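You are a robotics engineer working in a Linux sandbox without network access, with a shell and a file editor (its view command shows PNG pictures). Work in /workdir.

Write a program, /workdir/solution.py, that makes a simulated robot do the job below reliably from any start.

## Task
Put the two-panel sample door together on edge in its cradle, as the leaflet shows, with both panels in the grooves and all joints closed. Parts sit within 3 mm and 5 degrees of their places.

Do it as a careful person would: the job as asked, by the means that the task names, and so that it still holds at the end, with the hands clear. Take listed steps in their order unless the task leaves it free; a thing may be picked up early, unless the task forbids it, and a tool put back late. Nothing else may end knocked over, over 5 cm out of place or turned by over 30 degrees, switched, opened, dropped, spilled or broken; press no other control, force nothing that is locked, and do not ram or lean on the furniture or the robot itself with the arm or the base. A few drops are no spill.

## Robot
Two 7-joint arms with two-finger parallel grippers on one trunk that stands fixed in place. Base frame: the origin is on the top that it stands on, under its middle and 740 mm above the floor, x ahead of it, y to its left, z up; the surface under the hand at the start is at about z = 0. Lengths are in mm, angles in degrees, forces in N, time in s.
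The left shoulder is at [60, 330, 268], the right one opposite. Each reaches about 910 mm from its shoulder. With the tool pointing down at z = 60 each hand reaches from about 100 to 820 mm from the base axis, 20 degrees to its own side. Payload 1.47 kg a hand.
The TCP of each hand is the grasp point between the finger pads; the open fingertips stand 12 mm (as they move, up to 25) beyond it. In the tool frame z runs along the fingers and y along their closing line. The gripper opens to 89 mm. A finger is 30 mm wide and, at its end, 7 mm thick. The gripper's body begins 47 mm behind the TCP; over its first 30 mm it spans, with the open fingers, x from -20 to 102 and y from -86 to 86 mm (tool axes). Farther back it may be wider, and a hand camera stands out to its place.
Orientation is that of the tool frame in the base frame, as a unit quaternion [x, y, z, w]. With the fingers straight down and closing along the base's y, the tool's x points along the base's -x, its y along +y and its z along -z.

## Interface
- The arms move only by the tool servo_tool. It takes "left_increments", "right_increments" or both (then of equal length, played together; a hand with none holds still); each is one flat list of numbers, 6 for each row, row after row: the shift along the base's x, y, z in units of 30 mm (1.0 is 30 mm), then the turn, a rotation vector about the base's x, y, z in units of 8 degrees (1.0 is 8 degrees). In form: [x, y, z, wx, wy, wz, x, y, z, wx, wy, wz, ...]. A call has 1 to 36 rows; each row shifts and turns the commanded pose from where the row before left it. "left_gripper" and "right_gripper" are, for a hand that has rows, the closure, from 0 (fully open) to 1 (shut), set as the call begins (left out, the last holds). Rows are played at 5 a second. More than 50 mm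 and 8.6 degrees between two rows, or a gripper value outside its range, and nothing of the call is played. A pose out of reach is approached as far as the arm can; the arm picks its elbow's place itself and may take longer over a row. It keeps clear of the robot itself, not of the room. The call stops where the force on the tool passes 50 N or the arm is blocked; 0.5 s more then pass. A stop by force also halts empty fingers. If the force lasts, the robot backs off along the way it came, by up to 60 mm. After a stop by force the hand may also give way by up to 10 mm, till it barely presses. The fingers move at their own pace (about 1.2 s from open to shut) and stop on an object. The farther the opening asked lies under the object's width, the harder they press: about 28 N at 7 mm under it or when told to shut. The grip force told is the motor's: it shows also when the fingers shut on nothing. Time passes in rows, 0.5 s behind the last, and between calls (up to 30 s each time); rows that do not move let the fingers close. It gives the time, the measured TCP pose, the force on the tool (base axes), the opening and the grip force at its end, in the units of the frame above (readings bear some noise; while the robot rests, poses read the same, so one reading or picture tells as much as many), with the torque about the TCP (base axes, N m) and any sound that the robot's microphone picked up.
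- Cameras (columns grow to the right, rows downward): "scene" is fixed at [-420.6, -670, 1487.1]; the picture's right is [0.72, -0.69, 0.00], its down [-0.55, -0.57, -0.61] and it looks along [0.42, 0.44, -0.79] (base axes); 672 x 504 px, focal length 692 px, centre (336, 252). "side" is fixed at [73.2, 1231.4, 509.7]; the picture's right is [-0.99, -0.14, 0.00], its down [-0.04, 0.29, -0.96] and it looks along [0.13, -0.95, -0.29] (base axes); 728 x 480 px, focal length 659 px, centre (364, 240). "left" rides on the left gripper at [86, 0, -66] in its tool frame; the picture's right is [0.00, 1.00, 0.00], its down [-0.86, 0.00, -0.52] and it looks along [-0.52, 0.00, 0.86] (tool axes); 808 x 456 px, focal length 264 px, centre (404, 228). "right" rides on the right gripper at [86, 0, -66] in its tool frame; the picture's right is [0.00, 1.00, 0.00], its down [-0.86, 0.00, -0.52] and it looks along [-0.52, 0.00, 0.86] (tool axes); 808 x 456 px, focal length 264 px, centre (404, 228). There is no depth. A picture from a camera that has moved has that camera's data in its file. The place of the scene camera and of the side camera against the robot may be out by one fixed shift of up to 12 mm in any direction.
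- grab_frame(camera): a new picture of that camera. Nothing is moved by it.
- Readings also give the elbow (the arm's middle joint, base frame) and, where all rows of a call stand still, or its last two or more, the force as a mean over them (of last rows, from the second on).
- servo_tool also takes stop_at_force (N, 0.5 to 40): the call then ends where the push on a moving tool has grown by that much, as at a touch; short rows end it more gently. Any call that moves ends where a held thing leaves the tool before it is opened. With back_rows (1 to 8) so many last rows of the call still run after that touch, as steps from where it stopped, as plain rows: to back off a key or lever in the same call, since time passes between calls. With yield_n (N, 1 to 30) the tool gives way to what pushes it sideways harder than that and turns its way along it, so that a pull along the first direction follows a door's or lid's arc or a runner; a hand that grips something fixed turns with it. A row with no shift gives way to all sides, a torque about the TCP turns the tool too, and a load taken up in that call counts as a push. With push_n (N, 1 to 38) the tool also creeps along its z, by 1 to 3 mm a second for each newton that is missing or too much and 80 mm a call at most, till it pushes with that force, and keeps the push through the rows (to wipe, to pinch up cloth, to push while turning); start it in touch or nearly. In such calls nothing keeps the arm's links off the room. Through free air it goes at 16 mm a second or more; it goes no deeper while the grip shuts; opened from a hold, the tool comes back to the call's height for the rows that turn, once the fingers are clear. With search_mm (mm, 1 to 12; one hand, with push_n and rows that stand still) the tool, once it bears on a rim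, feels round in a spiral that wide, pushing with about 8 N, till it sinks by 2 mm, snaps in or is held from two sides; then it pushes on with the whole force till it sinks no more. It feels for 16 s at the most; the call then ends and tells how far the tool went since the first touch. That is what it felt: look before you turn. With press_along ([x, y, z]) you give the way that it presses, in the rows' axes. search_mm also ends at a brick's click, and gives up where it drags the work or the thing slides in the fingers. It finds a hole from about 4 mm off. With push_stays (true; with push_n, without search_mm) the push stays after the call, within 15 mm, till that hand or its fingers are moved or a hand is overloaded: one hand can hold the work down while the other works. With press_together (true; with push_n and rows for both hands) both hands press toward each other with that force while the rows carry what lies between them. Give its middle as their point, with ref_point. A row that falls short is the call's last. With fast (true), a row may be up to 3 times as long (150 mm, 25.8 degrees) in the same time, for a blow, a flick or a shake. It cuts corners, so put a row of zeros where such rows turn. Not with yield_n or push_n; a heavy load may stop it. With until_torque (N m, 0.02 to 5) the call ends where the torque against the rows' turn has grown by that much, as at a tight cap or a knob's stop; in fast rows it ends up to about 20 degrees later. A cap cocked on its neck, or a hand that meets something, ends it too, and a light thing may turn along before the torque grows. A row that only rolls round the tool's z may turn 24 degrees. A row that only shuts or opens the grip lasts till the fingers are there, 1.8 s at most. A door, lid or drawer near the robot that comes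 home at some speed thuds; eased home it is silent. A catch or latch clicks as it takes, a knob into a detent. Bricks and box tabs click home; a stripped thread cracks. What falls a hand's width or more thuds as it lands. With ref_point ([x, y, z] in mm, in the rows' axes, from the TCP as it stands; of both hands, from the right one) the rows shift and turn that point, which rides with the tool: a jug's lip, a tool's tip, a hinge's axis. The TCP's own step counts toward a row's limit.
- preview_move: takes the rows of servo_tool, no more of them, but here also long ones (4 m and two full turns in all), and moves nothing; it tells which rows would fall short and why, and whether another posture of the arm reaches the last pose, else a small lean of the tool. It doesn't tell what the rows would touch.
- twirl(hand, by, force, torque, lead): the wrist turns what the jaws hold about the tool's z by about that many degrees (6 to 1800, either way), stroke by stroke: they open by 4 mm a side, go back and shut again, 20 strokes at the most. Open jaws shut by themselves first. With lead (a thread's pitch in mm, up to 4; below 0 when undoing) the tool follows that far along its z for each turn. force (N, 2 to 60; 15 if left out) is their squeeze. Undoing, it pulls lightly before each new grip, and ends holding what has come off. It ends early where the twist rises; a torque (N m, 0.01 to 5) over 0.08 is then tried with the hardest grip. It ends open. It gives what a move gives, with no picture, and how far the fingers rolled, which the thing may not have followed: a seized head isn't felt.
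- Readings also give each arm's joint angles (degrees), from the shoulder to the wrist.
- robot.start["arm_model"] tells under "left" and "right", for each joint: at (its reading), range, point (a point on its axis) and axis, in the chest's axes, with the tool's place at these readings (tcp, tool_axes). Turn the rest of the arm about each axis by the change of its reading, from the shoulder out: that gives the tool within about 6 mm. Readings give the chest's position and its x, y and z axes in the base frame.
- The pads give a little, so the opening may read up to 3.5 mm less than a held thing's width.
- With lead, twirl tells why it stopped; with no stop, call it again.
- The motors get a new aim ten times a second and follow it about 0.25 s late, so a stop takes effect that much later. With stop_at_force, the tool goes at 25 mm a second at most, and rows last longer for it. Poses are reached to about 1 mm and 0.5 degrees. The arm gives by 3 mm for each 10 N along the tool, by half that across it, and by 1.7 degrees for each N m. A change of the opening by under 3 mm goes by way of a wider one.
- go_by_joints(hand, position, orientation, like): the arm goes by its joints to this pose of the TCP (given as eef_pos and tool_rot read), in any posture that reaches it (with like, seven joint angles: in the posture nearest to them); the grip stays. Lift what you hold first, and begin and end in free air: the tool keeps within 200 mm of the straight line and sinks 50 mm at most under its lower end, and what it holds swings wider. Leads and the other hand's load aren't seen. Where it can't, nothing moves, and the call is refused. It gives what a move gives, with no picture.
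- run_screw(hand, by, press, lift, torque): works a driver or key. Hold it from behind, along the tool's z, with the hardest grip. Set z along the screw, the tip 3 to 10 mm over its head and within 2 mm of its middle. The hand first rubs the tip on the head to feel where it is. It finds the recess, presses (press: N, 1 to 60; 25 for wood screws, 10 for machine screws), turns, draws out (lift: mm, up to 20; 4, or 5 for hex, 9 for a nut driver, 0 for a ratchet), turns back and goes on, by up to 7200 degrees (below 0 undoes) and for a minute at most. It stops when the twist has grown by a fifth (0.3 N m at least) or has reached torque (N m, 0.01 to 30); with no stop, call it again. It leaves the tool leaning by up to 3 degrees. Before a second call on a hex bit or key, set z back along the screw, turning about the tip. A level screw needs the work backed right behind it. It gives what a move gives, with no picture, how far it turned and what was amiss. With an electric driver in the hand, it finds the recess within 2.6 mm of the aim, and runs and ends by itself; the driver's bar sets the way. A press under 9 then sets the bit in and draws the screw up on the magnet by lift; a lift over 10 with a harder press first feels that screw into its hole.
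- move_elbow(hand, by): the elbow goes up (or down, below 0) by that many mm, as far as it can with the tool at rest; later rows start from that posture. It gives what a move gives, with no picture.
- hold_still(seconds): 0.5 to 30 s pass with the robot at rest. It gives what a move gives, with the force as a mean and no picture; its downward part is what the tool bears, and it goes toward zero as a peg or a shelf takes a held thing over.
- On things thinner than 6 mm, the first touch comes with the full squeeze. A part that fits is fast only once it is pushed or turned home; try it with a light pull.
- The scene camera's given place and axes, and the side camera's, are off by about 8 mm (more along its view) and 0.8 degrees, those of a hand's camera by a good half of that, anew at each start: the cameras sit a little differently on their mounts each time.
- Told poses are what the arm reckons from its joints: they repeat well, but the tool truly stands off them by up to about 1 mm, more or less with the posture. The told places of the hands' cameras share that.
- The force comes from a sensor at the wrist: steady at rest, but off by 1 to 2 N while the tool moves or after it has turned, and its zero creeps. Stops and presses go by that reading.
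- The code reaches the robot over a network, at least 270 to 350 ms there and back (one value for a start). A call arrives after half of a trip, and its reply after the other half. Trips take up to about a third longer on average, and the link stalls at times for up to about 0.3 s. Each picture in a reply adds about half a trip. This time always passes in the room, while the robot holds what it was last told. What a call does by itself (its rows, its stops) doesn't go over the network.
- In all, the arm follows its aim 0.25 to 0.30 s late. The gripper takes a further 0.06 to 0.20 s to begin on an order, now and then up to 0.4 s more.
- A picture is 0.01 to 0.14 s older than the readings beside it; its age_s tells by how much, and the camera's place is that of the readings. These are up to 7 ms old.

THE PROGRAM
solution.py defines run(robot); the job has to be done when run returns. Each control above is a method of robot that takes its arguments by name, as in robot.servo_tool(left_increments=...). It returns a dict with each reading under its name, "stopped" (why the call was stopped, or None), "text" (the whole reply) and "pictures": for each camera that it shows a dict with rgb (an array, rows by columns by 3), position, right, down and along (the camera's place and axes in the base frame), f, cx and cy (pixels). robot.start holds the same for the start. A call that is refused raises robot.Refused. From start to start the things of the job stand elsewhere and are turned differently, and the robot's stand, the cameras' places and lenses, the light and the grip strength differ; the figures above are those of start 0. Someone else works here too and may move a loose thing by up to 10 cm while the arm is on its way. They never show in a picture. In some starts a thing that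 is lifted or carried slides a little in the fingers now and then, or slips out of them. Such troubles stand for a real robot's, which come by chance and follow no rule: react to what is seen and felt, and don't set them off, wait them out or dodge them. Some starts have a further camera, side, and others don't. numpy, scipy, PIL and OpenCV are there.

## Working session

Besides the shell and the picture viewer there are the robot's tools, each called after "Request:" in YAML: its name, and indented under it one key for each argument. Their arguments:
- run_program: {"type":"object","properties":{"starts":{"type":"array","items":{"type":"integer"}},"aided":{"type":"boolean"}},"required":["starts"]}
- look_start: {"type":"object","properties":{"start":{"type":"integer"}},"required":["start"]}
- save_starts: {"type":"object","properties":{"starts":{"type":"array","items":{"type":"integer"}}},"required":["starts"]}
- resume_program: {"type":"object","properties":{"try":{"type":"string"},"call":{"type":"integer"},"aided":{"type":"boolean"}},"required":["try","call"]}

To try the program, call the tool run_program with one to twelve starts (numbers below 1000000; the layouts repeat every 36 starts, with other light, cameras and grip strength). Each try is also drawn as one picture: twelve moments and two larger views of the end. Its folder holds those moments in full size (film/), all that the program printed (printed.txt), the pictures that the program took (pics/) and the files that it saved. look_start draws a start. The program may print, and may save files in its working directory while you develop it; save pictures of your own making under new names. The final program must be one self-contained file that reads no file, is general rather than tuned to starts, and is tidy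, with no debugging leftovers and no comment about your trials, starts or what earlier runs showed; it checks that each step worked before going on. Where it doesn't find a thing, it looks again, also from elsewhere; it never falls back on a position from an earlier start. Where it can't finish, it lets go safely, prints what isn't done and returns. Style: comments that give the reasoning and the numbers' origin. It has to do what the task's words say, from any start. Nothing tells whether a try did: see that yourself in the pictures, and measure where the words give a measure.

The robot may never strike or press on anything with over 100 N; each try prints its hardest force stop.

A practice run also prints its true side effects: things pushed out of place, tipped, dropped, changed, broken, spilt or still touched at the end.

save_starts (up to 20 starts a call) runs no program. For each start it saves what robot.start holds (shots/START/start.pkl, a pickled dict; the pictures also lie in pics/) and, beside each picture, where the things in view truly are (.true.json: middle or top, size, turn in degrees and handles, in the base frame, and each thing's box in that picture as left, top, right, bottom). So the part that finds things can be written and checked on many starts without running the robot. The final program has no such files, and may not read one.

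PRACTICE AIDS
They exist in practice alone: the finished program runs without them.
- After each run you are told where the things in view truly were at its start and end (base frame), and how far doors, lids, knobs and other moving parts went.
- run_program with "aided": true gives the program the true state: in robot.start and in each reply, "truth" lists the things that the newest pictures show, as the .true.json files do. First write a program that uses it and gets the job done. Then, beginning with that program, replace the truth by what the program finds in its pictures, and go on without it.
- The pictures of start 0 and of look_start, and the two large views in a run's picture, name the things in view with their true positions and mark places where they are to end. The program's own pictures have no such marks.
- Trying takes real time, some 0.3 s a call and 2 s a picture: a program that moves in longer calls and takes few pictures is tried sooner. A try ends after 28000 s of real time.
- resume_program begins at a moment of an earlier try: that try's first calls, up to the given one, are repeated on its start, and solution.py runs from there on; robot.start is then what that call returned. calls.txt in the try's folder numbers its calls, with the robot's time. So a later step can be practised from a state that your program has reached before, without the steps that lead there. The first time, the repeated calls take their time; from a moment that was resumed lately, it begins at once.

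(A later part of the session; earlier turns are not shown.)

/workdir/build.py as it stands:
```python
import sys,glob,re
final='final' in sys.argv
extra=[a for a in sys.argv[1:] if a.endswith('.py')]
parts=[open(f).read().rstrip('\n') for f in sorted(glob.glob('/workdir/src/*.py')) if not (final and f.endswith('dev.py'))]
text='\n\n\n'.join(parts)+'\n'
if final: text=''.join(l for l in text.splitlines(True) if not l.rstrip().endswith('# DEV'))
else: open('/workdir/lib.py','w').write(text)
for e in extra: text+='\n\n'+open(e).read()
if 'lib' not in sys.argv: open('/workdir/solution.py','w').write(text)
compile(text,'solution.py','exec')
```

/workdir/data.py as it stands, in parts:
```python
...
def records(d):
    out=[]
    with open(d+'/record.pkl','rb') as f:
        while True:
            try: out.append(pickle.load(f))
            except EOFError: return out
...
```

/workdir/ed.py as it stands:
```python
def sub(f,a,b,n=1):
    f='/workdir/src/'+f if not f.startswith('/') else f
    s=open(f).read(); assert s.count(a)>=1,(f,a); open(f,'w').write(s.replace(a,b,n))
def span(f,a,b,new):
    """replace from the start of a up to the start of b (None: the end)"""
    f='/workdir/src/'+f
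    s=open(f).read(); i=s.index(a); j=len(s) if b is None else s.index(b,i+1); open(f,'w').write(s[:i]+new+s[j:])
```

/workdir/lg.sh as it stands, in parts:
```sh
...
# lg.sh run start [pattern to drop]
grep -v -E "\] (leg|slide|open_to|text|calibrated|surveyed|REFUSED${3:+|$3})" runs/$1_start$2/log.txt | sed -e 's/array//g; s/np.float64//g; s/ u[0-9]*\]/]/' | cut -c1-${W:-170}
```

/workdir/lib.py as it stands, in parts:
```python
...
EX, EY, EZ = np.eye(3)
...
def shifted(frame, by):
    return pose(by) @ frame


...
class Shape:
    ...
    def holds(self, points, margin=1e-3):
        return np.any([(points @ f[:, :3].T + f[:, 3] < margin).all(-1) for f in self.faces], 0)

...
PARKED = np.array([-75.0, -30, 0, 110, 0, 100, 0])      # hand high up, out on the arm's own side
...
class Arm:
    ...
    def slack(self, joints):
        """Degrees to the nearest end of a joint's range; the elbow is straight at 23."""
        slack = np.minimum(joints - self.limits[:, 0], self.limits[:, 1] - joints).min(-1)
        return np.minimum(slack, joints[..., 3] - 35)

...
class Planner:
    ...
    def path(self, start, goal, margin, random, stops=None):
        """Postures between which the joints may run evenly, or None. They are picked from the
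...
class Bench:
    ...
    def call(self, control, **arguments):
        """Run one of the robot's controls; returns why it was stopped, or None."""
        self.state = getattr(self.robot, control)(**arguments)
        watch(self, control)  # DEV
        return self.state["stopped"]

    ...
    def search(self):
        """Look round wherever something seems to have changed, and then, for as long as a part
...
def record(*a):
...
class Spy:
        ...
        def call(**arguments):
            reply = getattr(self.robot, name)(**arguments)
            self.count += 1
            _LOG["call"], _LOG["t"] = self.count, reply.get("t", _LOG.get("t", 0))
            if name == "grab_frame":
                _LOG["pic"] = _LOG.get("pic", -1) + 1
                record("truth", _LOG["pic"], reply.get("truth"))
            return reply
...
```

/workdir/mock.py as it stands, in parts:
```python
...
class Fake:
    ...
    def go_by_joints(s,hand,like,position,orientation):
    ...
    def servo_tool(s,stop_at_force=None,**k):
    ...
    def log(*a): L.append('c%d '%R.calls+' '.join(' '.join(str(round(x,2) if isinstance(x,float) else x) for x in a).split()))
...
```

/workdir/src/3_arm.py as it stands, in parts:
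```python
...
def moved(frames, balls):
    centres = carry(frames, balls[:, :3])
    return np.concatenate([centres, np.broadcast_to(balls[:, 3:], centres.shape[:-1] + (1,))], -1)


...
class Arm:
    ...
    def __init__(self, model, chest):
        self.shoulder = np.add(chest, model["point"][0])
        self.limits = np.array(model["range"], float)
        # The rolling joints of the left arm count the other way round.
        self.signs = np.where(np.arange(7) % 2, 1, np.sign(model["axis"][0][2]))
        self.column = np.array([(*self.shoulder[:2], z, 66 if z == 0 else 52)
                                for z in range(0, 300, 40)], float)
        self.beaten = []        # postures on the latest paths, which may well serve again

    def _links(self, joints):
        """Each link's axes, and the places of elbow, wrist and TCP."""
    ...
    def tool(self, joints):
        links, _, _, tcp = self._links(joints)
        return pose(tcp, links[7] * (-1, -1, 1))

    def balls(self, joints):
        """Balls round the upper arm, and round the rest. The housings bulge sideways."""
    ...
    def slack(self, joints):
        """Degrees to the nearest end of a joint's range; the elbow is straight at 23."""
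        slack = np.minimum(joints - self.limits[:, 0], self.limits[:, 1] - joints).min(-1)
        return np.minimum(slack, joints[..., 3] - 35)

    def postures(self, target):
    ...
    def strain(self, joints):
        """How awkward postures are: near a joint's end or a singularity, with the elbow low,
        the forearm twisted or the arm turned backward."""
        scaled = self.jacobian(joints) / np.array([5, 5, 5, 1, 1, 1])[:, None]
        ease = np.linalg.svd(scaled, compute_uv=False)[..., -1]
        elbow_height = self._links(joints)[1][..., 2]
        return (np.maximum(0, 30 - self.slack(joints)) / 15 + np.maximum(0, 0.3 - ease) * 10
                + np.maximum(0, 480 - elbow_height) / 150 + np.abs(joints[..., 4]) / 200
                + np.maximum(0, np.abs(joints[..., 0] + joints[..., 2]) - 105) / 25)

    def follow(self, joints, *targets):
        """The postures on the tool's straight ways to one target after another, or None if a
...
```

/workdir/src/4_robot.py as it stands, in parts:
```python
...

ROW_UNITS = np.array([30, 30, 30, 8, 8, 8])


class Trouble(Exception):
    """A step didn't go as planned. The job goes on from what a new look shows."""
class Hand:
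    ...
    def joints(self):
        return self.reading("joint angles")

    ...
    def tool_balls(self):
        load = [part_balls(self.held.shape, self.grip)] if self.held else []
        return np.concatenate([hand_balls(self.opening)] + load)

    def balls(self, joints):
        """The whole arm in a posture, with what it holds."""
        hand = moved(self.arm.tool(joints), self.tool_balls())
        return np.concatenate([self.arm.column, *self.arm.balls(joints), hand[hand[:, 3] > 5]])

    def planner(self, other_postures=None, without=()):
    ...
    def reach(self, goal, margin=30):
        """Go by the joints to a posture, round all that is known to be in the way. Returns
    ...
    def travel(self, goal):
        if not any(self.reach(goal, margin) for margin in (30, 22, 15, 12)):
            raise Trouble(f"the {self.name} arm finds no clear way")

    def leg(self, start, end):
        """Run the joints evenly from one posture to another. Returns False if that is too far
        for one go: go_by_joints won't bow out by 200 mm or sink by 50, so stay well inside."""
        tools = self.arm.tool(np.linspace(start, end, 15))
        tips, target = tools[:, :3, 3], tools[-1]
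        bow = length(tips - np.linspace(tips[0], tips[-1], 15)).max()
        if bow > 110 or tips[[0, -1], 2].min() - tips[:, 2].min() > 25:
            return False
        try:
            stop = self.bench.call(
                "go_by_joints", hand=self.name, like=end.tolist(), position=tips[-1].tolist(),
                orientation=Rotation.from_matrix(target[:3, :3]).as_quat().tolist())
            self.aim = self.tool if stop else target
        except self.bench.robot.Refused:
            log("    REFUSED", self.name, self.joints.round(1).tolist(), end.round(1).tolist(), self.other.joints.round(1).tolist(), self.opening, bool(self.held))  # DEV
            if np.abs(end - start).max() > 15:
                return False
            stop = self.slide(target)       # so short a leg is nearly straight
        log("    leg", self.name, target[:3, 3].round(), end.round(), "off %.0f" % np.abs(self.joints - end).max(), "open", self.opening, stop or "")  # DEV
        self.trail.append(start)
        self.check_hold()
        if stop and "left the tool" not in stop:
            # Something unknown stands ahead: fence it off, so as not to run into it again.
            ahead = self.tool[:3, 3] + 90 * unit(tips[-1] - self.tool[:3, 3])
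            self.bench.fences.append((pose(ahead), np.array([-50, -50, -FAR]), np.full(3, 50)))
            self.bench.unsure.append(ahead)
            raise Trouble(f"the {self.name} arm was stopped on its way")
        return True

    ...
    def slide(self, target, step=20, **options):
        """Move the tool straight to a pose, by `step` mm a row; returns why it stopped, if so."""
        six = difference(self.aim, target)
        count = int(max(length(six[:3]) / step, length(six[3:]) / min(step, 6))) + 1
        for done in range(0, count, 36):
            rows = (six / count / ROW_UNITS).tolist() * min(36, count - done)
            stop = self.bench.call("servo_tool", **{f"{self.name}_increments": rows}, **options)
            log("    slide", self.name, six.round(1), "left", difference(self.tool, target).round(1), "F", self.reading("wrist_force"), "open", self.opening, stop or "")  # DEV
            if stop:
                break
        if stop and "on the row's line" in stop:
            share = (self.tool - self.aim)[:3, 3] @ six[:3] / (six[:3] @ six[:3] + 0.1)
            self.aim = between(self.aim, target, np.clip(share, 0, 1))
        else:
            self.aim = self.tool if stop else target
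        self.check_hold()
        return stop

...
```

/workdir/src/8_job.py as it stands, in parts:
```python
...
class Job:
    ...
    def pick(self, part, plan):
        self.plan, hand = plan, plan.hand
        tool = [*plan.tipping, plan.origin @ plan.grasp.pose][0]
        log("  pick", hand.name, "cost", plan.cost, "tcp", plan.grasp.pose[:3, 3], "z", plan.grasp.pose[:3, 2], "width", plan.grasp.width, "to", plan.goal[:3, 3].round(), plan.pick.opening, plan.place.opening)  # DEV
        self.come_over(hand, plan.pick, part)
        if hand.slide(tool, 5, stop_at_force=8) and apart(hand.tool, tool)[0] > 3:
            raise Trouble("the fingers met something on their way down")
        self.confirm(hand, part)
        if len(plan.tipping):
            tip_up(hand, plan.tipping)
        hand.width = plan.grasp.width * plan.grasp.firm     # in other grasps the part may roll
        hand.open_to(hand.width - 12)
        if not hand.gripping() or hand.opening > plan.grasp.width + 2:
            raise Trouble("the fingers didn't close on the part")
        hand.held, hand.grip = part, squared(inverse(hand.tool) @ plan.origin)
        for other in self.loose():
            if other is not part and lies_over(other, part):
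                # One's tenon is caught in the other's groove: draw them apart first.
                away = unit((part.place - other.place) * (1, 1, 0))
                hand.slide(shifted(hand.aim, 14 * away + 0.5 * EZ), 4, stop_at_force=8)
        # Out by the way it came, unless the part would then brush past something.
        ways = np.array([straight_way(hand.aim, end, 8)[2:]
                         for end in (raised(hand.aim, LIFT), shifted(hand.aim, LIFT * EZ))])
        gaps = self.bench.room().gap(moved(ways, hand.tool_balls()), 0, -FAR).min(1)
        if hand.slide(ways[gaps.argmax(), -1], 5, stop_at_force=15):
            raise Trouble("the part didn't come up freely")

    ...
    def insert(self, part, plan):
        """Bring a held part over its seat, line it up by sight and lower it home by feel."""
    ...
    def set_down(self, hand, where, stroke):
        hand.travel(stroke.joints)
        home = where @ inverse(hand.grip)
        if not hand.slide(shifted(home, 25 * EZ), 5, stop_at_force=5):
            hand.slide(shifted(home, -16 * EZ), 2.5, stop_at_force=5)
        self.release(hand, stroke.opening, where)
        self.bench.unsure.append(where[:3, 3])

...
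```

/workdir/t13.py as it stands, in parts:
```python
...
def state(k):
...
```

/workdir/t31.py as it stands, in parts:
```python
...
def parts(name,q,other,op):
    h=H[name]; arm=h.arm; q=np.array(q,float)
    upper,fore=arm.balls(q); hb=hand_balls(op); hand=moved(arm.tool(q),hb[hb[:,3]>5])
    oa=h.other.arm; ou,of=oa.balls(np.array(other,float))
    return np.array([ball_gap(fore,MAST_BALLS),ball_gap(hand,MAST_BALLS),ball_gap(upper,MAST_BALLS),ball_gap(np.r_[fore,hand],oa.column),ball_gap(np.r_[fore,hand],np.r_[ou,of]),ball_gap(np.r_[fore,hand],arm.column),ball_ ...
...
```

```bash
cd /workdir && grep "] slide" runs/0[34]*/log.txt | python3 -c "
import sys,re,numpy as np
for l in sys.stdin:
    if 'stopped' in l: continue
    m=re.search(r'slide \w+ \[(.*?)\] left \[(.*?)\]',l)
    s=np.array(m[1].split(),float); v=np.array(m[2].split(),float)
    if abs(s[2]+160)<1 and abs(v[2]+70)<3: continue
    if np.linalg.norm(v[:3])>6.5 or np.linalg.norm(v[3:])>2.5: print(l[5:190].strip())
" | head -40
cat > t32.py <<'EOF'
exec(open('t31.py').read().split("print('fore-mast")[0])
rows=[]
for d in sorted(glob.glob('runs/03[6-9]*')+glob.glob('runs/04[02]*')):
    if not os.path.exists(d+'/record.pkl'): continue
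    for r in records(d):
        if r[0]=='view':
            st=r[4]
            for n,o in (('left','right'),('right','left')):
                q=st[n+'_joint angles']
                if np.abs(np.array(q)-PARKED).max()>10: rows.append(parts(n,q,st[o+'_joint angles'],st[n+'_opening']))
rows=np.array(rows); print(len(rows))
for k,n in enumerate('fore-mast hand-mast up-mast othercol otherarm owncol hand-up hand-fore'.split()):
    print(n,np.sort(rows[:,k])[[0,1,2,3,5,8,12,20,30,50,100,200]].round())
EOF
python3 t32.py
```

```text
032_start26/log.txt:[c714 p174 t1510 u284] slide right [ -0.7 0.1 -70. -0. -0. -0. ] left [ -0.4 0.4 -58. -0. -0. -0. ] F [ 0. -0.2 0.1] open 42.80
032_start26/log.txt:[c718 p175 t1517 u284] slide right [ 0.7 -0.1 70. 0. 0. 0. ] left [ -0.8 -0.6 -58. -0.2 -0. -0. ] F [ 0.2 0.3 -0.2] open 7.90
032_start26/log.txt:[c750 p183 t1593 u305] slide right [ -0.7 0.1 -70. -0. -0. -0. ] left [ -0.6 0.3 -57.1 -0. 0.1 -0.1] F [-0.2 0. -0.2] open 42.80
032_start26/log.txt:[c754 p184 t1601 u305] slide right [ 0.7 -0.1 70. 0. 0. 0. ] left [ -1.2 0.1 -58. -0. 0.1 -0.1] F [ 0.1 -0.3 -0.4] open 7.90
032_start26/log.txt:[c786 p192 t1674 u325] slide right [ -0.8 0.1 -70. -0. -0. -0. ] left [ -0.7 -0.2 -40.7 0. 0. -0. ] F [-0.1 -0.2 0.1] open 42.80
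032_start26/log.txt:[c790 p193 t1681 u325] slide right [ 0.8 -0.1 70. 0. 0. 0. ] left [ -0.7 -0.7 -40.6 -0.1 0.1 -0. ] F [-0.1 -0.2 -0.2] open 7.60
034_start32/log.txt:[c154 p43 t1457 u70] slide left [-26.1 235.6 0. 0. 0. 0. ] left [-11.7 95.5 0.4 0.1 0.1 -0.2] F [-0.2 0.1 -0.1] open 0.00
035_start32/log.txt:[c387 p90 t857 u141] slide left [-16.6 251.5 0. 0. 0. 0. ] left [ -5.8 108.1 0.4 -0.1 0.2 -0. ] F [ 0.4 -1.1 0.3] open 0.00
036_start120/log.txt:[c433 p103 t933 u149] slide right [ 0. 0. -41. 0. 0. 0.] left [-0.4 -0.7 -7.5 -0.5 -0.1 -0.1] F [-0.5 -2.3 6.7] open 18.70
036_start123/log.txt:[c439 p108 t901 u152] slide right [ 0. 0. -41. 0. 0. 0.] left [-0.4 -0.6 -7.7 -0.3 -0.1 -0.1] F [-0.5 -2.3 8. ] open 18.90
040_start159/log.txt:[c448 p112 t899 u132] slide right [ 0. 0. -41. 0. 0. 0.] left [-0. 0.1 -7.4 -0.4 -0. -0. ] F [-0.6 -0.8 6.5] open 18.70
040_start162/log.txt:[c248 p59 t514 u77] slide left [ 0. 0. -41. -0. -0. 0.] left [ -0.7 -0.3 -24.2 0.1 0.1 0.2] F [-0.5 -0.1 -0.6] open 45.00
040_start162/log.txt:[c249 p59 t516 u77] slide left [ 0.7 0.3 24.2 -0.1 -0.1 -0.2] left [ -1. -0.1 -24.9 0.1 0.1 -0.1] F [ 0. -0.3 -0.5] open 45.00
040_start162/log.txt:[c250 p59 t517 u77] slide left [-0.7 -0.3 16.8 0.1 0.1 0.2] left [ -0.5 0.3 -24.6 0.2 0.2 0.2] F [ 0.2 -0.1 -1. ] open 45.00
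040_start162/log.txt:[c255 p61 t523 u77] slide left [-0.5 0.4 0.1 0.2 -0.1 0.2] left [ -0.6 0.1 -25. 0.3 0. -0.2] F [ 0.5 0. -0.5] open 45.00
040_start162/log.txt:[c256 p61 t527 u77] slide left [ 0. 0. -41. -0. 0. 0.] left [ -0.5 0. -24.8 0.3 0. -0.1] F [ 0.1 0. -0.5] open 45.00
040_start162/log.txt:[c257 p61 t529 u77] slide left [ 0.5 -0. 24.8 -0.3 -0. 0.1] left [ -0.9 0.1 -24.8 0.2 0. -0. ] F [ 0. -0.1 -0.5] open 45.00
040_start162/log.txt:[c258 p61 t531 u77] slide left [-0.5 0. 16.2 0.3 0. -0.1] left [ -0.3 -0.1 -24.6 0.3 0. -0.2] F [-0.2 0. -0.6] open 45.00
040_start162/log.txt:[c263 p63 t536 u78] slide left [-1.8 0.3 0. -0. 0. -0. ] left [ -0.9 0. -24. 0.3 0. -0.1] F [ 0. -0.1 -0.5] open 45.00
040_start162/log.txt:[c264 p63 t540 u78] slide left [ 0. 0. -41. -0. -0. 0.] left [ -1. 0.1 -24.6 0.3 0.1 -0.1] F [ 0.6 -0.2 0.1] open 45.00
040_start162/log.txt:[c265 p63 t542 u78] slide left [ 1. -0.1 24.6 -0.3 -0.1 0.1] left [ 0.1 0. -24.2 0.1 -0.1 -0.2] F [-0.1 0.1 -0.6] open 45.00
040_start162/log.txt:[c266 p63 t544 u78] slide left [-1. 0.1 16.4 0.3 0.1 -0.1] left [ -0.3 -0.1 -24.8 0.3 0. -0.1] F [ 0.1 0. -0.6] open 45.00
040_start162/log.txt:[c271 p65 t549 u78] slide left [ 4.4 -0.5 -0. -0.6 -0.5 -0.5] left [ -0.4 0.4 -24.3 -0.2 -0.1 -0.2] F [-0.1 -0.2 -0.6] open 45.00
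042_start174/log.txt:[c334 p77 t726 u107] slide left [ 0. -0. 30. 0. 0. 0.] left [ 0.2 -0.2 29.7 -0.1 0.1 0. ] F [-0.1 0. -0.5] open 45.10
042_start174/log.txt:[c409 p86 t883 u117] slide left [ 0. -0. 30. 0. 0. 0.] left [ 0.2 -0.5 30.4 0.1 -0.1 0.1] F [ 0. -0.1 -0.6] open 44.90
042_start175/log.txt:[c248 p58 t531 u95] slide right [ -0. 0. -70. 0. 0. 0.] left [ 0.2 0. -32.9 -0.1 0.2 -0. ] F [ 0.2 0. -0.1] open 69.30
042_start175/log.txt:[c252 p59 t538 u95] slide right [ 0. -0. 70. 0. -0. 0.] left [ -0. 0.2 -32.5 -0.1 0.2 -0. ] F [ 0. 0.1 -0.1] open 33.20
042_start175/log.txt:[c288 p67 t616 u104] slide right [ 0. -0. -70. 0. 0. 0.] left [ -1.1 -0. -33.5 0.2 0.1 0.1] F [0.1 0.3 0.1] open 69.30
042_start175/log.txt:[c292 p68 t623 u105] slide right [-0. 0. 70. 0. -0. -0.] left [ -0.1 0.4 -33.4 0.1 0.1 0. ] F [0.3 0. 0.1] open 33.20
10762
fore-mast [-0. -0. 20. 22. 23. 24. 24. 25. 25. 26. 34. 45.]
hand-mast [10. 10. 11. 12. 15. 20. 22. 25. 27. 30. 37. 48.]
up-mast [ 91.  97.  98. 100. 104. 110. 111. 111. 111. 111. 123. 146.]
othercol [10. 11. 11. 11. 22. 28. 28. 32. 42. 46. 53. 75.]
otherarm [11. 14. 14. 18. 19. 22. 23. 24. 25. 28. 33. 38.]
owncol [12. 12. 23. 25. 26. 31. 31. 35. 38. 44. 56. 79.]
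hand-up [-4. -4. -1. -1.  6. 22. 28. 33. 38. 47. 52. 69.]
hand-fore [33. 33. 37. 37. 42. 43. 43. 45. 46. 47. 50. 50.]
```

```bash
cd /workdir && awk -F'[c ]' '$2>=232 && $2<=285' runs/040_start162/log.txt | sed -e 's/array//g; s/np.float64//g' | cut -c1-215
```

```text
[c232 p56 t480 u75] slide left [ 0. 0. -70. -0. -0. 0.] left [-0.1 0. -0.3 0. -0.1 -0.3] F [-0.2 0.2 0.2] open 69.10
[c235 p57 t484 u75] open_to 33.00 -> 45.00 grip 27.5 F [0. 0.2 0.3]
[c236 p57 t488 u75] slide left [-0. -0. 70. 0. -0. -0.] left [ 0.3 -0.4 0.1 0. -0.1 -0.3] F [ 0.1 -0.2 -0.7] open 45.00
[c237 p57 t492 u75] leg left [281. 166. 208.] [ 78. -12. 20. 168. 112. -60. -27.] off 2 open 45.00
[c238 p57 t493 u75] leg left [306. 167. 189.] [ 69. -5. 23. 171. 100. -59. -16.] off 3 open 45.00
[c238 p57 t493 u76] watcher [3.2, 3.3, 3.3, 3.7, 3.7, 4.5, 4.5, 4.7]
[c239 p57 t497 u76] leg right [ 452. -430. 258.] [-57. 2. 33. 110. 17. 88. 68.] off 5 open 43.10
[c240 p57 t499 u76] leg right [ 484. -221. 218.] [-50. 17. 50. 111. 26. 82. 101.] off 3 open 43.10
[c241 p57 t501 u76] leg right [427. -24. 256.] [-42. 33. 67. 111. 35. 76. 135.] off 3 open 43.10
[c242 p57 t503 u76] leg right [427. -24. 216.] [-39. 37. 64. 113. 33. 72. 132.] off 3 open 43.10
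[c246 p59 t506 u77] held 2 moved [ 0.06 -0.01 -0.12 -0.04 -0.17 0.17] share 0.67 shown [1 1 1 1 1 1] [ 0.19 0.33 0.12 -0.01 0. -0.01] [ 0.24 -0.48 0.1 0.05 0.03 0.04]
[c247 p59 t510 u77] slide left [ -0.4 -0. -32.7 0. 0.3 -0.2] left [-0.5 0.3 -0.2 0.1 0.2 0.2] F [ 0.7 -1.6 3.8] open 45.00
[c248 p59 t514 u77] slide left [ 0. 0. -41. -0. -0. 0.] left [ -0.7 -0.3 -24.2 0.1 0.1 0.2] F [-0.5 -0.1 -0.6] open 45.00
[c249 p59 t516 u77] slide left [ 0.7 0.3 24.2 -0.1 -0.1 -0.2] left [ -1. -0.1 -24.9 0.1 0.1 -0.1] F [ 0. -0.3 -0.5] open 45.00
[c249 p59 t516 u77] inserted [ 1.69 0.44 41.12 -0.17 -0.18 -0.05]
[c250 p59 t517 u77] slide left [-0.7 -0.3 16.8 0.1 0.1 0.2] left [ -0.5 0.3 -24.6 0.2 0.2 0.2] F [ 0.2 -0.1 -1. ] open 45.00
[c254 p61 t521 u77] held 2 moved [ 0.47 -0.41 -0.36 -0.08 0.14 -0.15] share 0.63 shown [1 1 1 1 1 1] [0.18 0.29 0.26 0.01 0.01 0.04] [ 0.24 -0.44 0.09 0.05 0.03 0.04]
[c255 p61 t523 u77] slide left [-0.5 0.4 0.1 0.2 -0.1 0.2] left [ -0.6 0.1 -25. 0.3 0. -0.2] F [ 0.5 0. -0.5] open 45.00
[c256 p61 t527 u77] slide left [ 0. 0. -41. -0. 0. 0.] left [ -0.5 0. -24.8 0.3 0. -0.1] F [ 0.1 0. -0.5] open 45.00
[c257 p61 t529 u77] slide left [ 0.5 -0. 24.8 -0.3 -0. 0.1] left [ -0.9 0.1 -24.8 0.2 0. -0. ] F [ 0. -0.1 -0.5] open 45.00
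[c257 p61 t529 u77] inserted [ 1.36 -0.12 41.61 -0.42 -0.04 0.09]
[c258 p61 t531 u77] slide left [-0.5 0. 16.2 0.3 0. -0.1] left [ -0.3 -0.1 -24.6 0.3 0. -0.2] F [-0.2 0. -0.6] open 45.00
[c262 p63 t534 u78] held 2 moved [-0.16 -0.39 -0.34 0.01 -0.01 0.01] share 0.65 shown [1 1 1 1 1 1] [0.15 0.28 0.17 0. 0.02 0.02] [ 0.23 -0.46 0.09 0.05 0.03 0.04]
[c263 p63 t536 u78] slide left [-1.8 0.3 0. -0. 0. -0. ] left [ -0.9 0. -24. 0.3 0. -0.1] F [ 0. -0.1 -0.5] open 45.00
[c264 p63 t540 u78] slide left [ 0. 0. -41. -0. -0. 0.] left [ -1. 0.1 -24.6 0.3 0.1 -0.1] F [ 0.6 -0.2 0.1] open 45.00
[c265 p63 t542 u78] slide left [ 1. -0.1 24.6 -0.3 -0.1 0.1] left [ 0.1 0. -24.2 0.1 -0.1 -0.2] F [-0.1 0.1 -0.6] open 45.00
[c265 p63 t542 u78] inserted [ 0.9 -0.11 40.76 -0.37 -0.05 0.26]
[c266 p63 t544 u78] slide left [-1. 0.1 16.4 0.3 0.1 -0.1] left [ -0.3 -0.1 -24.8 0.3 0. -0.1] F [ 0.1 0. -0.6] open 45.00
[c270 p65 t547 u78] held 2 moved [-0.16 0.8 0.04 0.54 0.51 0.58] share 0.64 shown [1 1 1 1 1 1] [ 0.03 0.49 0.1 -0.04 -0.01 0.02] [ 0.27 -0.42 0.08 0.05 0.04 0.04]
[c271 p65 t549 u78] slide left [ 4.4 -0.5 -0. -0.6 -0.5 -0.5] left [ -0.4 0.4 -24.3 -0.2 -0.1 -0.2] F [-0.1 -0.2 -0.6] open 45.00
[c272 p65 t555 u78] text {} t: 555.7 left_eef_pos: [307.6, 167.9, 143.3] left_tool_rot: [0.862, -0.003, 0.507, 0.003] left_wrist_force: [-0.3, -0.4, 0.8] left_torque: [0.04, 0.04, 0.04] left_opening: 45.0 left_grip_
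[c272 p65 t555 u78] slide left [ 0. 0. -41. -0. -0. 0.] left [ -0.2 -0.3 -28.2 -0.3 0.6 0. ] F [-0.3 -0.4 0.8] open 45.00 stopped in row 17 (left hand): the force on the tool changed by as much as was asked; the com
[c272 p65 t555 u78] inserted [ 0.15 0.26 20.18 0.27 -0.57 -0.02]
[c273 p65 t557 u78] slide left [ 0. 0. 12.8 0. -0. 0. ] left [-0.2 -0.4 0.3 0.2 -0.1 -0.3] F [ 0.1 0. -0.5] open 45.00
[c277 p67 t560 u79] held 2 moved [ 0.61 -0.65 0.05 -0.5 -0.44 -0.42] share 0.63 shown [1 1 1 1 1 1] [-0.1 0.39 -0.04 -0.03 -0.02 0.04] [ 0.24 -0.4 0.11 0.05 0.04 0.04]
[c278 p67 t562 u79] slide left [-2.6 -1.2 0.1 0.6 0.4 0.2] left [-0.6 -0.8 0.2 0. -0.1 0.1] F [ 0.2 -0.1 -0.6] open 45.00
[c279 p67 t566 u79] text {} t: 566.3 left_eef_pos: [305.9, 166.8, 122.7] left_tool_rot: [0.866, -0.003, 0.499, 0.001] left_wrist_force: [-0.4, 0.1, 1.0] left_torque: [-0.01, 0.01, 0.01] left_opening: 45.0 left_grip_
[c279 p67 t566 u79] slide left [ 0. 0. -41. -0. 0. 0.] left [-1.1 -0.4 -7.5 0.1 -0. 0.1] F [-0.4 0.1 1. ] open 45.00 stopped in row 17 (left hand): the force on the tool changed by as much as was asked; the commande
[c279 p67 t566 u79] inserted [ 1.06 0.37 -0.53 -0.14 0.02 -0.13]
[c284 p69 t571 u79] open_to 69.00 -> 69.10 grip 0.1 F [-0.2 -0.1 -0.1]
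[c285 p69 t573 u79] slide left [-0. -0.3 70. -0. -0. 0. ] left [-0.5 -0.6 0.1 0. -0.3 0.1] F [ 0.3 0.1 -0.2] open 69.10
```

```bash
cd /workdir && cat > solution.py <<'EOF'
def run(robot):
    rows=[0,0,-5/30,0,0,0]*14
    print(robot.preview_move(right_increments=rows))
    r=robot.servo_tool(right_increments=rows,stop_at_force=8)
    print({k:v for k,v in r.items() if k not in('pictures','truth','text') and 'left' not in k}); print(r['text'][-700:])
    r=robot.servo_tool(right_increments=[0,0,5/30,0,0,0]*4)
    print(r['right_eef_pos'],r['right_joint angles'],r['stopped'])
    try:
        print(robot.go_by_joints(hand='right',position=[137,197,28],orientation=r['right_tool_rot'],like=[79,36,20,111,-71,62,140])['text'])
    except robot.Refused as e: print('REF',e)
EOF
```

```text
(no output)
```

Request:
resume_program:
  try: "042_start175"
  call: 247
  aided: true

```text
start 175: the program ran to its end; ended at 534 s after 4 calls; force stops 0; side effects: none; picture: runs/043_start175/film.png
truly, at the start (base frame, mm): grooved door stile middle [144.0, 85.0, 23.0], turned -178.0 degrees; grooved door stile middle [187.0, -342.0, 23.0], turned -107.0 degrees; door end rail middle [154.0, 200.0, 10.0], turned 97.0 degrees; twin-grooved door rail middle [313.0, 168.0, 36.0], turned 85.0 degrees; door end rail middle [462.0, -58.0, 10.0], turned 122.0 degrees; small primed panel middle [321.0, -450.0, 78.0], turned -90.0 degrees; small primed panel middle [390.0, -450.0, 78.0], turned -90.0 degrees; leaflet middle [552.0, -469.0, 133.0], turned -82.0 degrees
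truly, at the end (base frame, mm): grooved door stile middle [325.0, -130.0, 35.0], turned -90.0 degrees; grooved door stile middle [187.0, -342.0, 23.0], turned -107.0 degrees; door end rail middle [154.0, 200.0, 10.0], turned 97.0 degrees; twin-grooved door rail middle [325.0, -130.0, 122.0], turned -90.0 degrees; door end rail middle [481.0, -113.0, 10.0], turned 120.0 degrees; small primed panel middle [321.0, -450.0, 78.0], turned -90.0 degrees; small primed panel middle [390.0, -450.0, 78.0], turned -90.0 degrees
tile', 'centre': [325.0, -130.0, 35.0], 'size': [340.0, 19.0, 45.0], 'yaw': -90.0, 'tilt': 0, 'foot_top_z': [12.0, 57.0]}, {'name': 'grooved door stile', 'centre': [187.0, -342.0, 23.0], 'size': [340.0, 19.0, 45.0], 'yaw': -107.0, 'tilt': 180, 'foot_top_z': [0.0, 45.0]}, {'name': 'door end rail', 'centre': [154.0, 200.0, 10.0], 'size': [45.0, 19.0, 172.0], 'yaw': 97.0, 'tilt': 90, 'foot_top_z': [0.0, 19.0]}, {'name': 'twin-grooved door rail', 'centre': [325.0, -130.0, 122.0], 'size': [45.0, 19.0, 172.0], 'yaw': -90.0, 'tilt': 0, 'foot_top_z': [36.0, 208.0]}, {'name': 'door end rail', 'centre': [481.0, -113.0, 10.0], 'size': [45.0, 19.0, 172.0], 'yaw': 120.0, 'tilt': 90, 'foot_top_z': [0.0, 19.0]}, {'name': 'small primed panel', 'centre': [321.0, -450.0, 78.0], 'size': [116.0, 6.0, 144.0], 'yaw': -90.0, 'tilt': 2, 'foot_top_z': [6.0, 151.0]}, {'name': 'small primed panel', 'centre': [390.0, -450.0, 78.0], 'size': [116.0, 6.0, 144.0], 'yaw': -90.0, 'tilt': 2, 'foot_top_z': [6.0, 151.0]}], 'pictures': {}}
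{'stopped': None, 't': 530.7, 'right_eef_pos': [137.7, 197.4, 61.1], 'right_tool_rot': [0.922, 0.056, 0.383, -0.024], 'right_wrist_force': [0.0, -0.3, -0.3], 'right_torque': [0.04, -0.03, 0.02], 'right_opening': 69.3, 'right_grip_force': 0.0, 'right_joint angles': [77.8, 31.4, 21.7, 112.5, -68.0, 63.8, 136.7], 'right_elbow': [82.0, -136.1, 493.0], 'right hand out of reach, approached as far as the arm can': "row 9 (row 9: the arm would meet the robot's body; short by 5.0 mm and 0.0 degrees)", "right joints allow a turn about the tool's z of": [40.0, 0.0], 'chest position': [-0.2, -0.1, 267.9], 'chest axes': [[1.0, 0.0, 0.0], [0.0, 1.0, 0.0], [0.0, 0.0, 1.0]]}
0.1
left_joint angles: [-72.4, -30.2, -1.6, 110.2, -0.8, 99.8, 1.1]
left_elbow: [28.0, 233.2, 547.9]
right_eef_pos: [137.7, 197.4, 61.1]
right_tool_rot: [0.922, 0.056, 0.383, -0.024]
right_wrist_force: [0.0, -0.3, -0.3]
right_torque: [0.04, -0.03, 0.02]
right_opening: 69.3
right_grip_force: 0.0
right_joint angles: [77.8, 31.4, 21.7, 112.5, -68.0, 63.8, 136.7]
right_elbow: [82.0, -136.1, 493.0]
right hand out of reach, approached as far as the arm can: row 9 (row 9: the arm would meet the robot's body; short by 5.0 mm and 0.0 degrees)
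right joints allow a turn about the tool's z of: [40.0, 0.0]
chest position: [-0.2, -0.1, 267.9]
chest axes: [[1.0, 0.0, 0.0], [0.0, 1.0, 0.0], [0.0, 0.0, 1.0]]
[137.0, 198.1, 80.5] [77.4, 29.0, 22.4, 112.7, -66.3, 64.6, 134.6] None
REF it found no way there; nothing moved
```

```bash
cd /workdir && cp keep/final_041.py solution.py
```

```text
(no output)
```

```bash
cd /workdir && cat > t33.py <<'EOF'
exec(open('t31.py').read().split("print('fore-mast")[0])
print('fore-mast hand-mast up-mast othercol otherarm owncol hand-up hand-fore')
for d,ps in (('032_start26',(175,184,193)),('040_start162',(58,60,66,68)),('042_start175',(59,68))):
    R=[r for r in records('runs/'+d) if r[0]=='view']
    for p in ps:
        st=R[p][4]; n=R[p][1]; o='left' if n=='right' else 'right'
        q=st[n+'_joint angles']; print(d,p,n,np.round(q),parts(n,q,st[o+'_joint angles'],st[n+'_opening']).round(), H[n].arm.slack(np.array(q)))
print(H['left'].arm.limits)
# all view states with small gaps
for d in sorted(glob.glob('runs/03[2-9]*')+glob.glob('runs/04[02]*')):
    if not os.path.exists(d+'/record.pkl'): continue
    last=None
    for p,r in enumerate([r for r in records(d) if r[0]=='view']):
        st=r[4]; n=r[1]; o='left' if n=='right' else 'right'
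        q=st[n+'_joint angles']; g=parts(n,q,st[o+'_joint angles'],st[n+'_opening'])
        if g.min()<16 and (last is None or p-last>3): print(d[5:],p,n,np.round(q).astype(int),g.round().astype(int)); last=p
EOF
python3 t33.py
```

```text
fore-mast hand-mast up-mast othercol otherarm owncol hand-up hand-fore
032_start26 175 right [ 31. -28.  22. 171. -14.  74. 153.] [167. 185. 188. 387. 306.  23.  35.  52.] 10.0
032_start26 184 right [ 34. -28.  18. 171. -16.  75. 154.] [169. 186. 189. 387. 306.  22.  30.  52.] 10.0
032_start26 193 right [ 36. -24.  16. 171. -17.  72. 157.] [170. 179. 190. 387. 308.  22.  36.  52.] 9.800000000000011
040_start162 58 left [ 72.  -5.  20. 171. 100. -60. -15.] [ 68. 134. 218. 339. 283.  45.  68.  52.] 9.699999999999989
040_start162 60 left [ 71.  -3.  21. 172.  98. -60. -12.] [ 70. 135. 218. 344. 289.  38.  64.  52.] 8.699999999999989
040_start162 66 left [172.  27. -74. 173. 104. -35.  -5.] [ 70. 133. 177. 354. 301.  27.  -4.  54.] 2.9000000000000057
040_start162 68 left [165.  40. -58. 173. 102. -24.   8.] [ 61. 126. 162. 370. 324.  12.  -1.  54.] 7.800000000000011
042_start175 59 right [ 78.  32.  22. 112. -68.  64. 137.] [ 20.  84. 173.  11.  42. 187. 350.  51.] 38.19999999999999
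042_start175 68 right [ 77.  32.  22. 112. -68.  64. 136.] [ 22.  85. 173.  10.  40. 187. 350.  51.] 38.599999999999994
[[-175.  175.]
 [-116.  118.]
 [-175.  175.]
 [  -3.  181.]
 [-175.  175.]
 [ -95.  178.]
 [-175.  175.]]
032_start26 27 right [ 74  12   8 139  -2  28   9] [ 38  15 205  96  82 185 301  54]
037_start112 57 right [ -16   44   87  153  -43   70 -142] [113  12 200 243 177  86  74  51]
038_start110 26 right [ 82  20  -4 117  14  30 148] [ 96 127 197  60  14 186 344  52]
038_start125 26 right [ 77   4   4 132  -1  59  -4] [ 70  15 223 114  46 185 291  54]
038_start134 27 right [ 78  12   4 139  -2  29   9] [ 36  14 208  96  81 185 306  54]
039_start146 26 right [ 82  20  -5 117  15  30 147] [ 95 128 196  59  14 186 344  51]
039_start148 57 right [ -16   43   87  153  -42   70 -142] [111  11 199 242 176  86  73  51]
040_start160 97 left [ 22  28  59 124 -43  33  30] [120 124 186  55  11 186 283  52]
040_start161 26 right [ 95   4 -14 132   0  60  -5] [ 68  15 242 112  43 185 280  54]
040_start162 66 left [172  27 -74 173 104 -35  -5] [ 70 133 177 354 301  27  -4  54]
040_start162 70 left [162 -20 -73 172  93 -80 -15] [ 69 135 201 340 284  44   6  33]
042_start171 54 left [107  34 -28 113 -64  51 134] [  0 131 151  55  59 187 351  51]
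042_start175 58 right [ 77  27  23 113 -65  65 133] [ 23  88 181  11  27 186 350  51]
042_start175 67 right [ 76  27  24 113 -65  65 132] [ 24  88 180  11  27 186 349  51]
```

```bash
cd /workdir && cat > /tmp/e2.py <<'EOF'
import sys; sys.path.insert(0,'/workdir')
from ed import sub
sub('3_arm.py','''        self.limits = np.array(model["range"], float)
''','''        self.limits = np.array(model["range"], float)
        self.limits[3] = 35, 173    # the elbow is straight at 23; at 173 the links all but meet
''')
sub('3_arm.py','''        self.beaten = []        # postures on the latest paths, which may well serve again
''','''        self.beaten = []        # postures on the latest paths, which may well serve again
        self.balked = []        # postures that the robot wouldn't take, or go on from
''')
sub('3_arm.py','''        """Degrees to the nearest end of a joint's range; the elbow is straight at 23."""
        slack = np.minimum(joints - self.limits[:, 0], self.limits[:, 1] - joints).min(-1)
        return np.minimum(slack, joints[..., 3] - 35)
''','''        """Degrees to the nearest end of a joint's range."""
        return np.minimum(joints - self.limits[:, 0], self.limits[:, 1] - joints).min(-1)
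''')
sub('3_arm.py','''        """How awkward postures are: near a joint's end or a singularity, with the elbow low,
        the forearm twisted or the arm turned backward."""
''','''        """How awkward postures are: near a joint's end, a singularity or one that the robot has
        balked at, with the elbow low, the forearm twisted or the arm turned backward."""
''')
sub('3_arm.py','''                + np.maximum(0, np.abs(joints[..., 0] + joints[..., 2]) - 105) / 25)
''','''                + np.maximum(0, np.abs(joints[..., 0] + joints[..., 2]) - 105) / 25
                + sum(np.maximum(0, 60 - np.abs(joints - bad).max(-1)) / 15 for bad in self.balked))
''')
sub('4_robot.py','''ROW_UNITS = np.array([30, 30, 30, 8, 8, 8])
''','''ROW_UNITS = np.array([30, 30, 30, 8, 8, 8])
FELL_SHORT = "an arm can't reach that far"
''')
sub('4_robot.py','''        """The whole arm in a posture, with what it holds."""
        hand = moved(self.arm.tool(joints), self.tool_balls())
        return np.concatenate([self.arm.column, *self.arm.balls(joints), hand[hand[:, 3] > 5]])
''','''        """The whole arm in a posture, with what it holds, as the other arm must reckon with it:
        the robot lets that come no nearer than 12 to this one's column and shoulder."""
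        hand = moved(self.arm.tool(joints), self.tool_balls())
        upper, fore = self.arm.balls(joints)
        return np.r_[np.r_[self.arm.column, upper] + (0, 0, 0, 12), fore, hand[hand[:, 3] > 5]]
''')
sub('4_robot.py','''        if not any(self.reach(goal, margin) for margin in (30, 22, 15, 12)):
''','''        if not any(self.reach(goal, margin) for margin in (30, 22, 15, 12)):
            self.arm.balked.append(goal)
''')
sub('4_robot.py','''        if stop and "left the tool" not in stop:
''','''        if stop not in (None, FELL_SHORT) and "left the tool" not in stop:
''')
sub('4_robot.py','''            stop = self.bench.call("servo_tool", **{f"{self.name}_increments": rows}, **options)
            log(''','''            stop = self.bench.call("servo_tool", **{f"{self.name}_increments": rows}, **options)
            if "out of reach" in self.bench.state["text"]:      # the robot doesn't call it a stop
                stop = FELL_SHORT
                self.arm.balked.append(self.joints)
            log(''')
sub('8_job.py','''        if not hand.slide(shifted(home, 25 * EZ), 5, stop_at_force=5):
            hand.slide(shifted(home, -16 * EZ), 2.5, stop_at_force=5)
''','''        stop = (hand.slide(shifted(home, 25 * EZ), 5, stop_at_force=5)
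                or hand.slide(shifted(home, -16 * EZ), 2.5, stop_at_force=5))
        if stop == FELL_SHORT:
            raise Trouble(stop)
''')
sub('8_job.py','the fingers met something on their way down','the fingers were stopped on their way down')
EOF
python3 /tmp/e2.py && python3 build.py lib && cat mock.py
```

```text
"""kinematic stand-in for the robot, with vision stubbed: python3 mock.py [-v] [drop=N] starts..."""
from data import *
import lib, traceback
from t5 import setup
from multiprocessing import Pool
class Fake:
    class Refused(Exception): pass
    def __init__(s,n,drop):
        job=setup(n); b=job.bench; s.true=b.bodies; s.extent,s.fences=b.extent,b.fences
        s.base=b.state; s.arm={h.name:h.arm for h in b.hands}; s.mount={h.name:h.camera.mount for h in b.hands}
        s.q={h.name:h.joints for h in b.hands}; s.open=dict(left=89,right=89); s.held=dict(left=None,right=None)
        s.t=0; s.calls=0; s.pics=0; s.picks=0; s.drop=drop; s.rng=np.random.default_rng(n); s.notes=[]
        s.seats=[(x.shape,b.cradle.pose@x.pose) for x in SEATS]
        s.start=s.reply()
    def tool(s,h): return s.arm[h].tool(s.q[h])
    def reply(s,stop=None):
        r=dict(s.base,stopped=stop,t=s.t,text=''); s.calls+=1; s.t+=0.9
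        for h in s.q:
            T=s.tool(h); r.update({h+'_eef_pos':T[:3,3],h+'_tool_rot':Rotation.from_matrix(T[:3,:3]).as_quat(),h+'_joint angles':s.q[h],h+'_opening':s.open[h],h+'_grip_force':28*(s.held[h] is not None or s.open[h]<1)})
        return r
    def move(s,h,q):
        s.q[h]=q
        if s.held[h]: s.held[h][0].pose=s.tool(h)@s.held[h][1]
        hs=[x[0] for x in s.held.values() if x]
        g=Room([(b.pose@x[0],*x[1:]) for b in s.true if b not in hs for x in b.shape.boxes]).gap(np.r_[moved(s.tool(h),hand_balls(s.open[h])),s.arm[h].balls(q)[1]])
        if g<-1.5: s.notes.append('hit%d'%s.calls)
        return g
    def go_by_joints(s,hand,like,position,orientation):
        q0=s.q[hand]
        for k,q in enumerate(np.linspace(q0,like,8)):
            s.move(hand,q)
            if k==3 and s.held[hand] and s.picks in s.drop:
                b=s.held[hand][0]; s.held[hand]=None; s.open[hand]=max(0,s.open[hand]-12)
                room=Room([(o.pose@x[0],*x[1:]) for o in s.true if o is not b for x in o.shape.boxes])
                for k in range(999):
                    p=pose(np.r_[s.rng.normal(b.place[:2],30+k/3),b.shape.high[0]],turn(EZ,s.rng.uniform(0,360))@turn(EY,90))
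                    if room.gap(moved(p,part_balls(b.shape)),table=-99)>0 and p[0,3]>170: break
                b.pose=p; return s.reply('the held thing left the tool')
        s.t+=2; return s.reply()
    def hold_still(s,seconds): return s.reply()
    def grab_frame(s,camera):
        T=s.tool(camera)@s.mount[camera]; s.pics+=1
        return dict(pictures={camera:dict(s.base['pictures'][camera],position=T[:3,3],right=T[:3,0],down=T[:3,1],along=T[:3,2])})
    def servo_tool(s,stop_at_force=None,**k):
        for h in s.q:
            if h+'_increments' not in k: continue
            rows=np.reshape(k[h+'_increments'],(-1,6))*ROW_UNITS; T=s.tool(h); s.t+=len(rows)/5
            assert len(rows)<=36 and length(rows[:,:3]).max()<=50 and length(rows[:,3:]).max()<=8.6
            if h+'_gripper' in k:
                w=89*(1-k[h+'_gripper']); s.held[h]=None
                for b in [b for b in s.true if b.shape not in FIXTURES]:
                    rel=inverse(T)@b.pose; pad=carry(inverse(rel),PAD+(0,0,fingertip(w)))
                    width=2*np.abs(rel[1,:3])@b.shape.boxes[0][2] if np.abs(rel[1,:3]).max()<.97 else 2*b.shape.boxes[0][2][np.abs(rel[1,:3]).argmax()]
                    if b.shape.holds(pad,4).any() and w<width<s.open[h]+1:
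                        s.held[h]=(b,squared(rel)); w=width; s.picks+=1
                s.open[h]=w
            for row in rows:
                for _ in range(3):
                    T=pose(T[:3,3]+row[:3]/3,nudge(row/3)[:3,:3]@T[:3,:3])
                    if not row.any(): continue
                    q=s.q[h]
                    for _ in range(2): q=q+np.linalg.pinv(s.arm[h].jacobian(q))@difference(s.arm[h].tool(q),T)
                    if s.arm[h].slack(q)<0: s.notes.append('limit%d'%s.calls)
                    g=s.move(h,q)
                    if stop_at_force and row[2]<0:
                        b=s.held[h] and s.held[h][0]
                        if g<-0.3 or b and (b.points()[:,2].min()<0.3 or any(sh is b.shape and length((p[:3,3]-b.place)[:2])<3 and -3<b.place[2]-p[2,3]<0.3 for sh,p in s.seats) or sunk(b,s.true,1)):
                            return s.reply("touch; the commanded pose now lies on the row's line")
        return s.reply()
def stub(R):
    def same(a,b): return a is b or (a in RAILS and b in RAILS)
    def near(shape,where,tol):
        c=[(apart(where,t.pose@w),t.pose@w,t) for t in R.true if same(t.shape,shape) for w in (RAIL if shape in RAILS else shape).twins]
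        c=[x for x in c if x[0][0]<tol and x[0][1]<tol]
        return min(c,key=lambda x:sum(x[0]))[1:] if c else None
    def mk(shape,p): b=Body(shape,p.copy()); b.share=1; return b
    lib.calibrate=lambda v:None; lib.lines_in_space=lambda v:np.zeros((0,2,3))
    def find(views,lines,shape,bodies,most=1):
        return [mk(shape,t.pose) for t in R.true if same(t.shape,shape) and not any(same(b.shape,shape) and length(b.place-t.place)<8 for b in bodies)][:most]
    def find_near(views,shape,guess,*a,**k):
        n=near(shape,guess,15); return mk(shape,n[0]) if n and views else None
    def fit(views,spreads,*a,**k):
        for b in spreads:
            n=near(b.shape,b.pose,5)
            if n and views: b.pose=n[0].copy()
        return {b:np.zeros(6) for b in spreads}
    def groove_signs(views,b,bodies):
        t=near(b.shape,b.pose,5)[1]
        if b.shape is STILE: return np.array([-1.,1])
        return np.array([1.,1]) if t.shape is TWIN_RAIL else np.array([-1.,1])*np.sign(t.pose[:3,1]@b.pose[:3,1])
    lib.find,lib.find_near,lib.fit,lib.groove_signs=find,find_near,fit,groove_signs
    lib.support=lambda views,b,bodies:((100 if near(b.shape,b.pose,2) else 10)*len(views),100*len(views))
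    def fence_in(b): b.extent,b.fences=R.extent,R.fences
    lib.Bench.fence_in=fence_in; lib.Bench.measure_table=lambda b:None
def one(n):
    drop=[int(x) for a in sys.argv if a.startswith('drop=') for x in a[5:].split(',')]
    R=Fake(n,drop); stub(R); L=[]; t=time.time()
    def log(*a): L.append('c%d '%R.calls+' '.join(' '.join(str(round(x,2) if isinstance(x,float) else x) for x in a).split()))
    lib.log=log; lib.print=log
    try: lib.run(R); end=''
    except Exception: end=traceback.format_exc()[-700:]
    open(f'meas/mock{n}.txt','w').write('\n'.join(L))
    ok=sum(any(b.shape is sh and misfit(b,p)[0]<2 and misfit(b,p)[1]<3 for b in R.true) for sh,p in R.seats)
    tr=[l.split('TROUBLE ')[1][:40] for l in L if 'TROUBLE' in l]
    return f"{n}: {ok}/7 t{R.t:.0f} pics{R.pics} picks{R.picks} cpu{time.time()-t:.0f} nopath{sum('NO PATH' in l for l in L)} nowatch{sum('watcher []' in l for l in L)} {list(dict.fromkeys(R.notes))[:5] or ''} {tr or ''} {end}"
if __name__=='__main__':
    with Pool(2,maxtasksperchild=1) as p:
        for r in p.imap(one,[int(a) for a in sys.argv[1:] if a.isdigit()] or range(36)): print(r,flush=True)
```

```bash
cd /workdir && cat > /tmp/e3.py <<'EOF'
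import sys; sys.path.insert(0,'/workdir')
from ed import sub
sub('4_robot.py','''            if "out of reach" in self.bench.state["text"]:      # the robot doesn't call it a stop
''','''            if f"{self.name} hand out of reach" in self.bench.state["text"]:    # told as no stop
''')
EOF
python3 /tmp/e3.py && python3 build.py lib && time timeout 575 python3 mock.py $(seq 0 35) > /tmp/mock.txt; cat /tmp/mock.txt
```

```text
0: 7/7 t762 pics107 picks8 cpu63 nopath0 nowatch0   
1: 7/7 t698 pics98 picks7 cpu61 nopath0 nowatch0   
2: 7/7 t885 pics116 picks9 cpu103 nopath2 nowatch0   
3: 7/7 t739 pics98 picks7 cpu69 nopath0 nowatch0   
4: 7/7 t698 pics98 picks7 cpu104 nopath6 nowatch0   
5: 7/7 t736 pics100 picks7 cpu108 nopath20 nowatch0   
6: 7/7 t665 pics94 picks7 cpu80 nopath8 nowatch0   
7: 7/7 t728 pics107 picks8 cpu80 nopath0 nowatch0   
8: 7/7 t730 pics98 picks7 cpu94 nopath9 nowatch0   
9: 7/7 t911 pics120 picks9 cpu207 nopath32 nowatch0   
10: 7/7 t731 pics98 picks7 cpu75 nopath1 nowatch0   
11: 7/7 t698 pics98 picks7 cpu63 nopath0 nowatch0   
real	9m35.015s
user	16m33.059s
sys	0m53.981s
```

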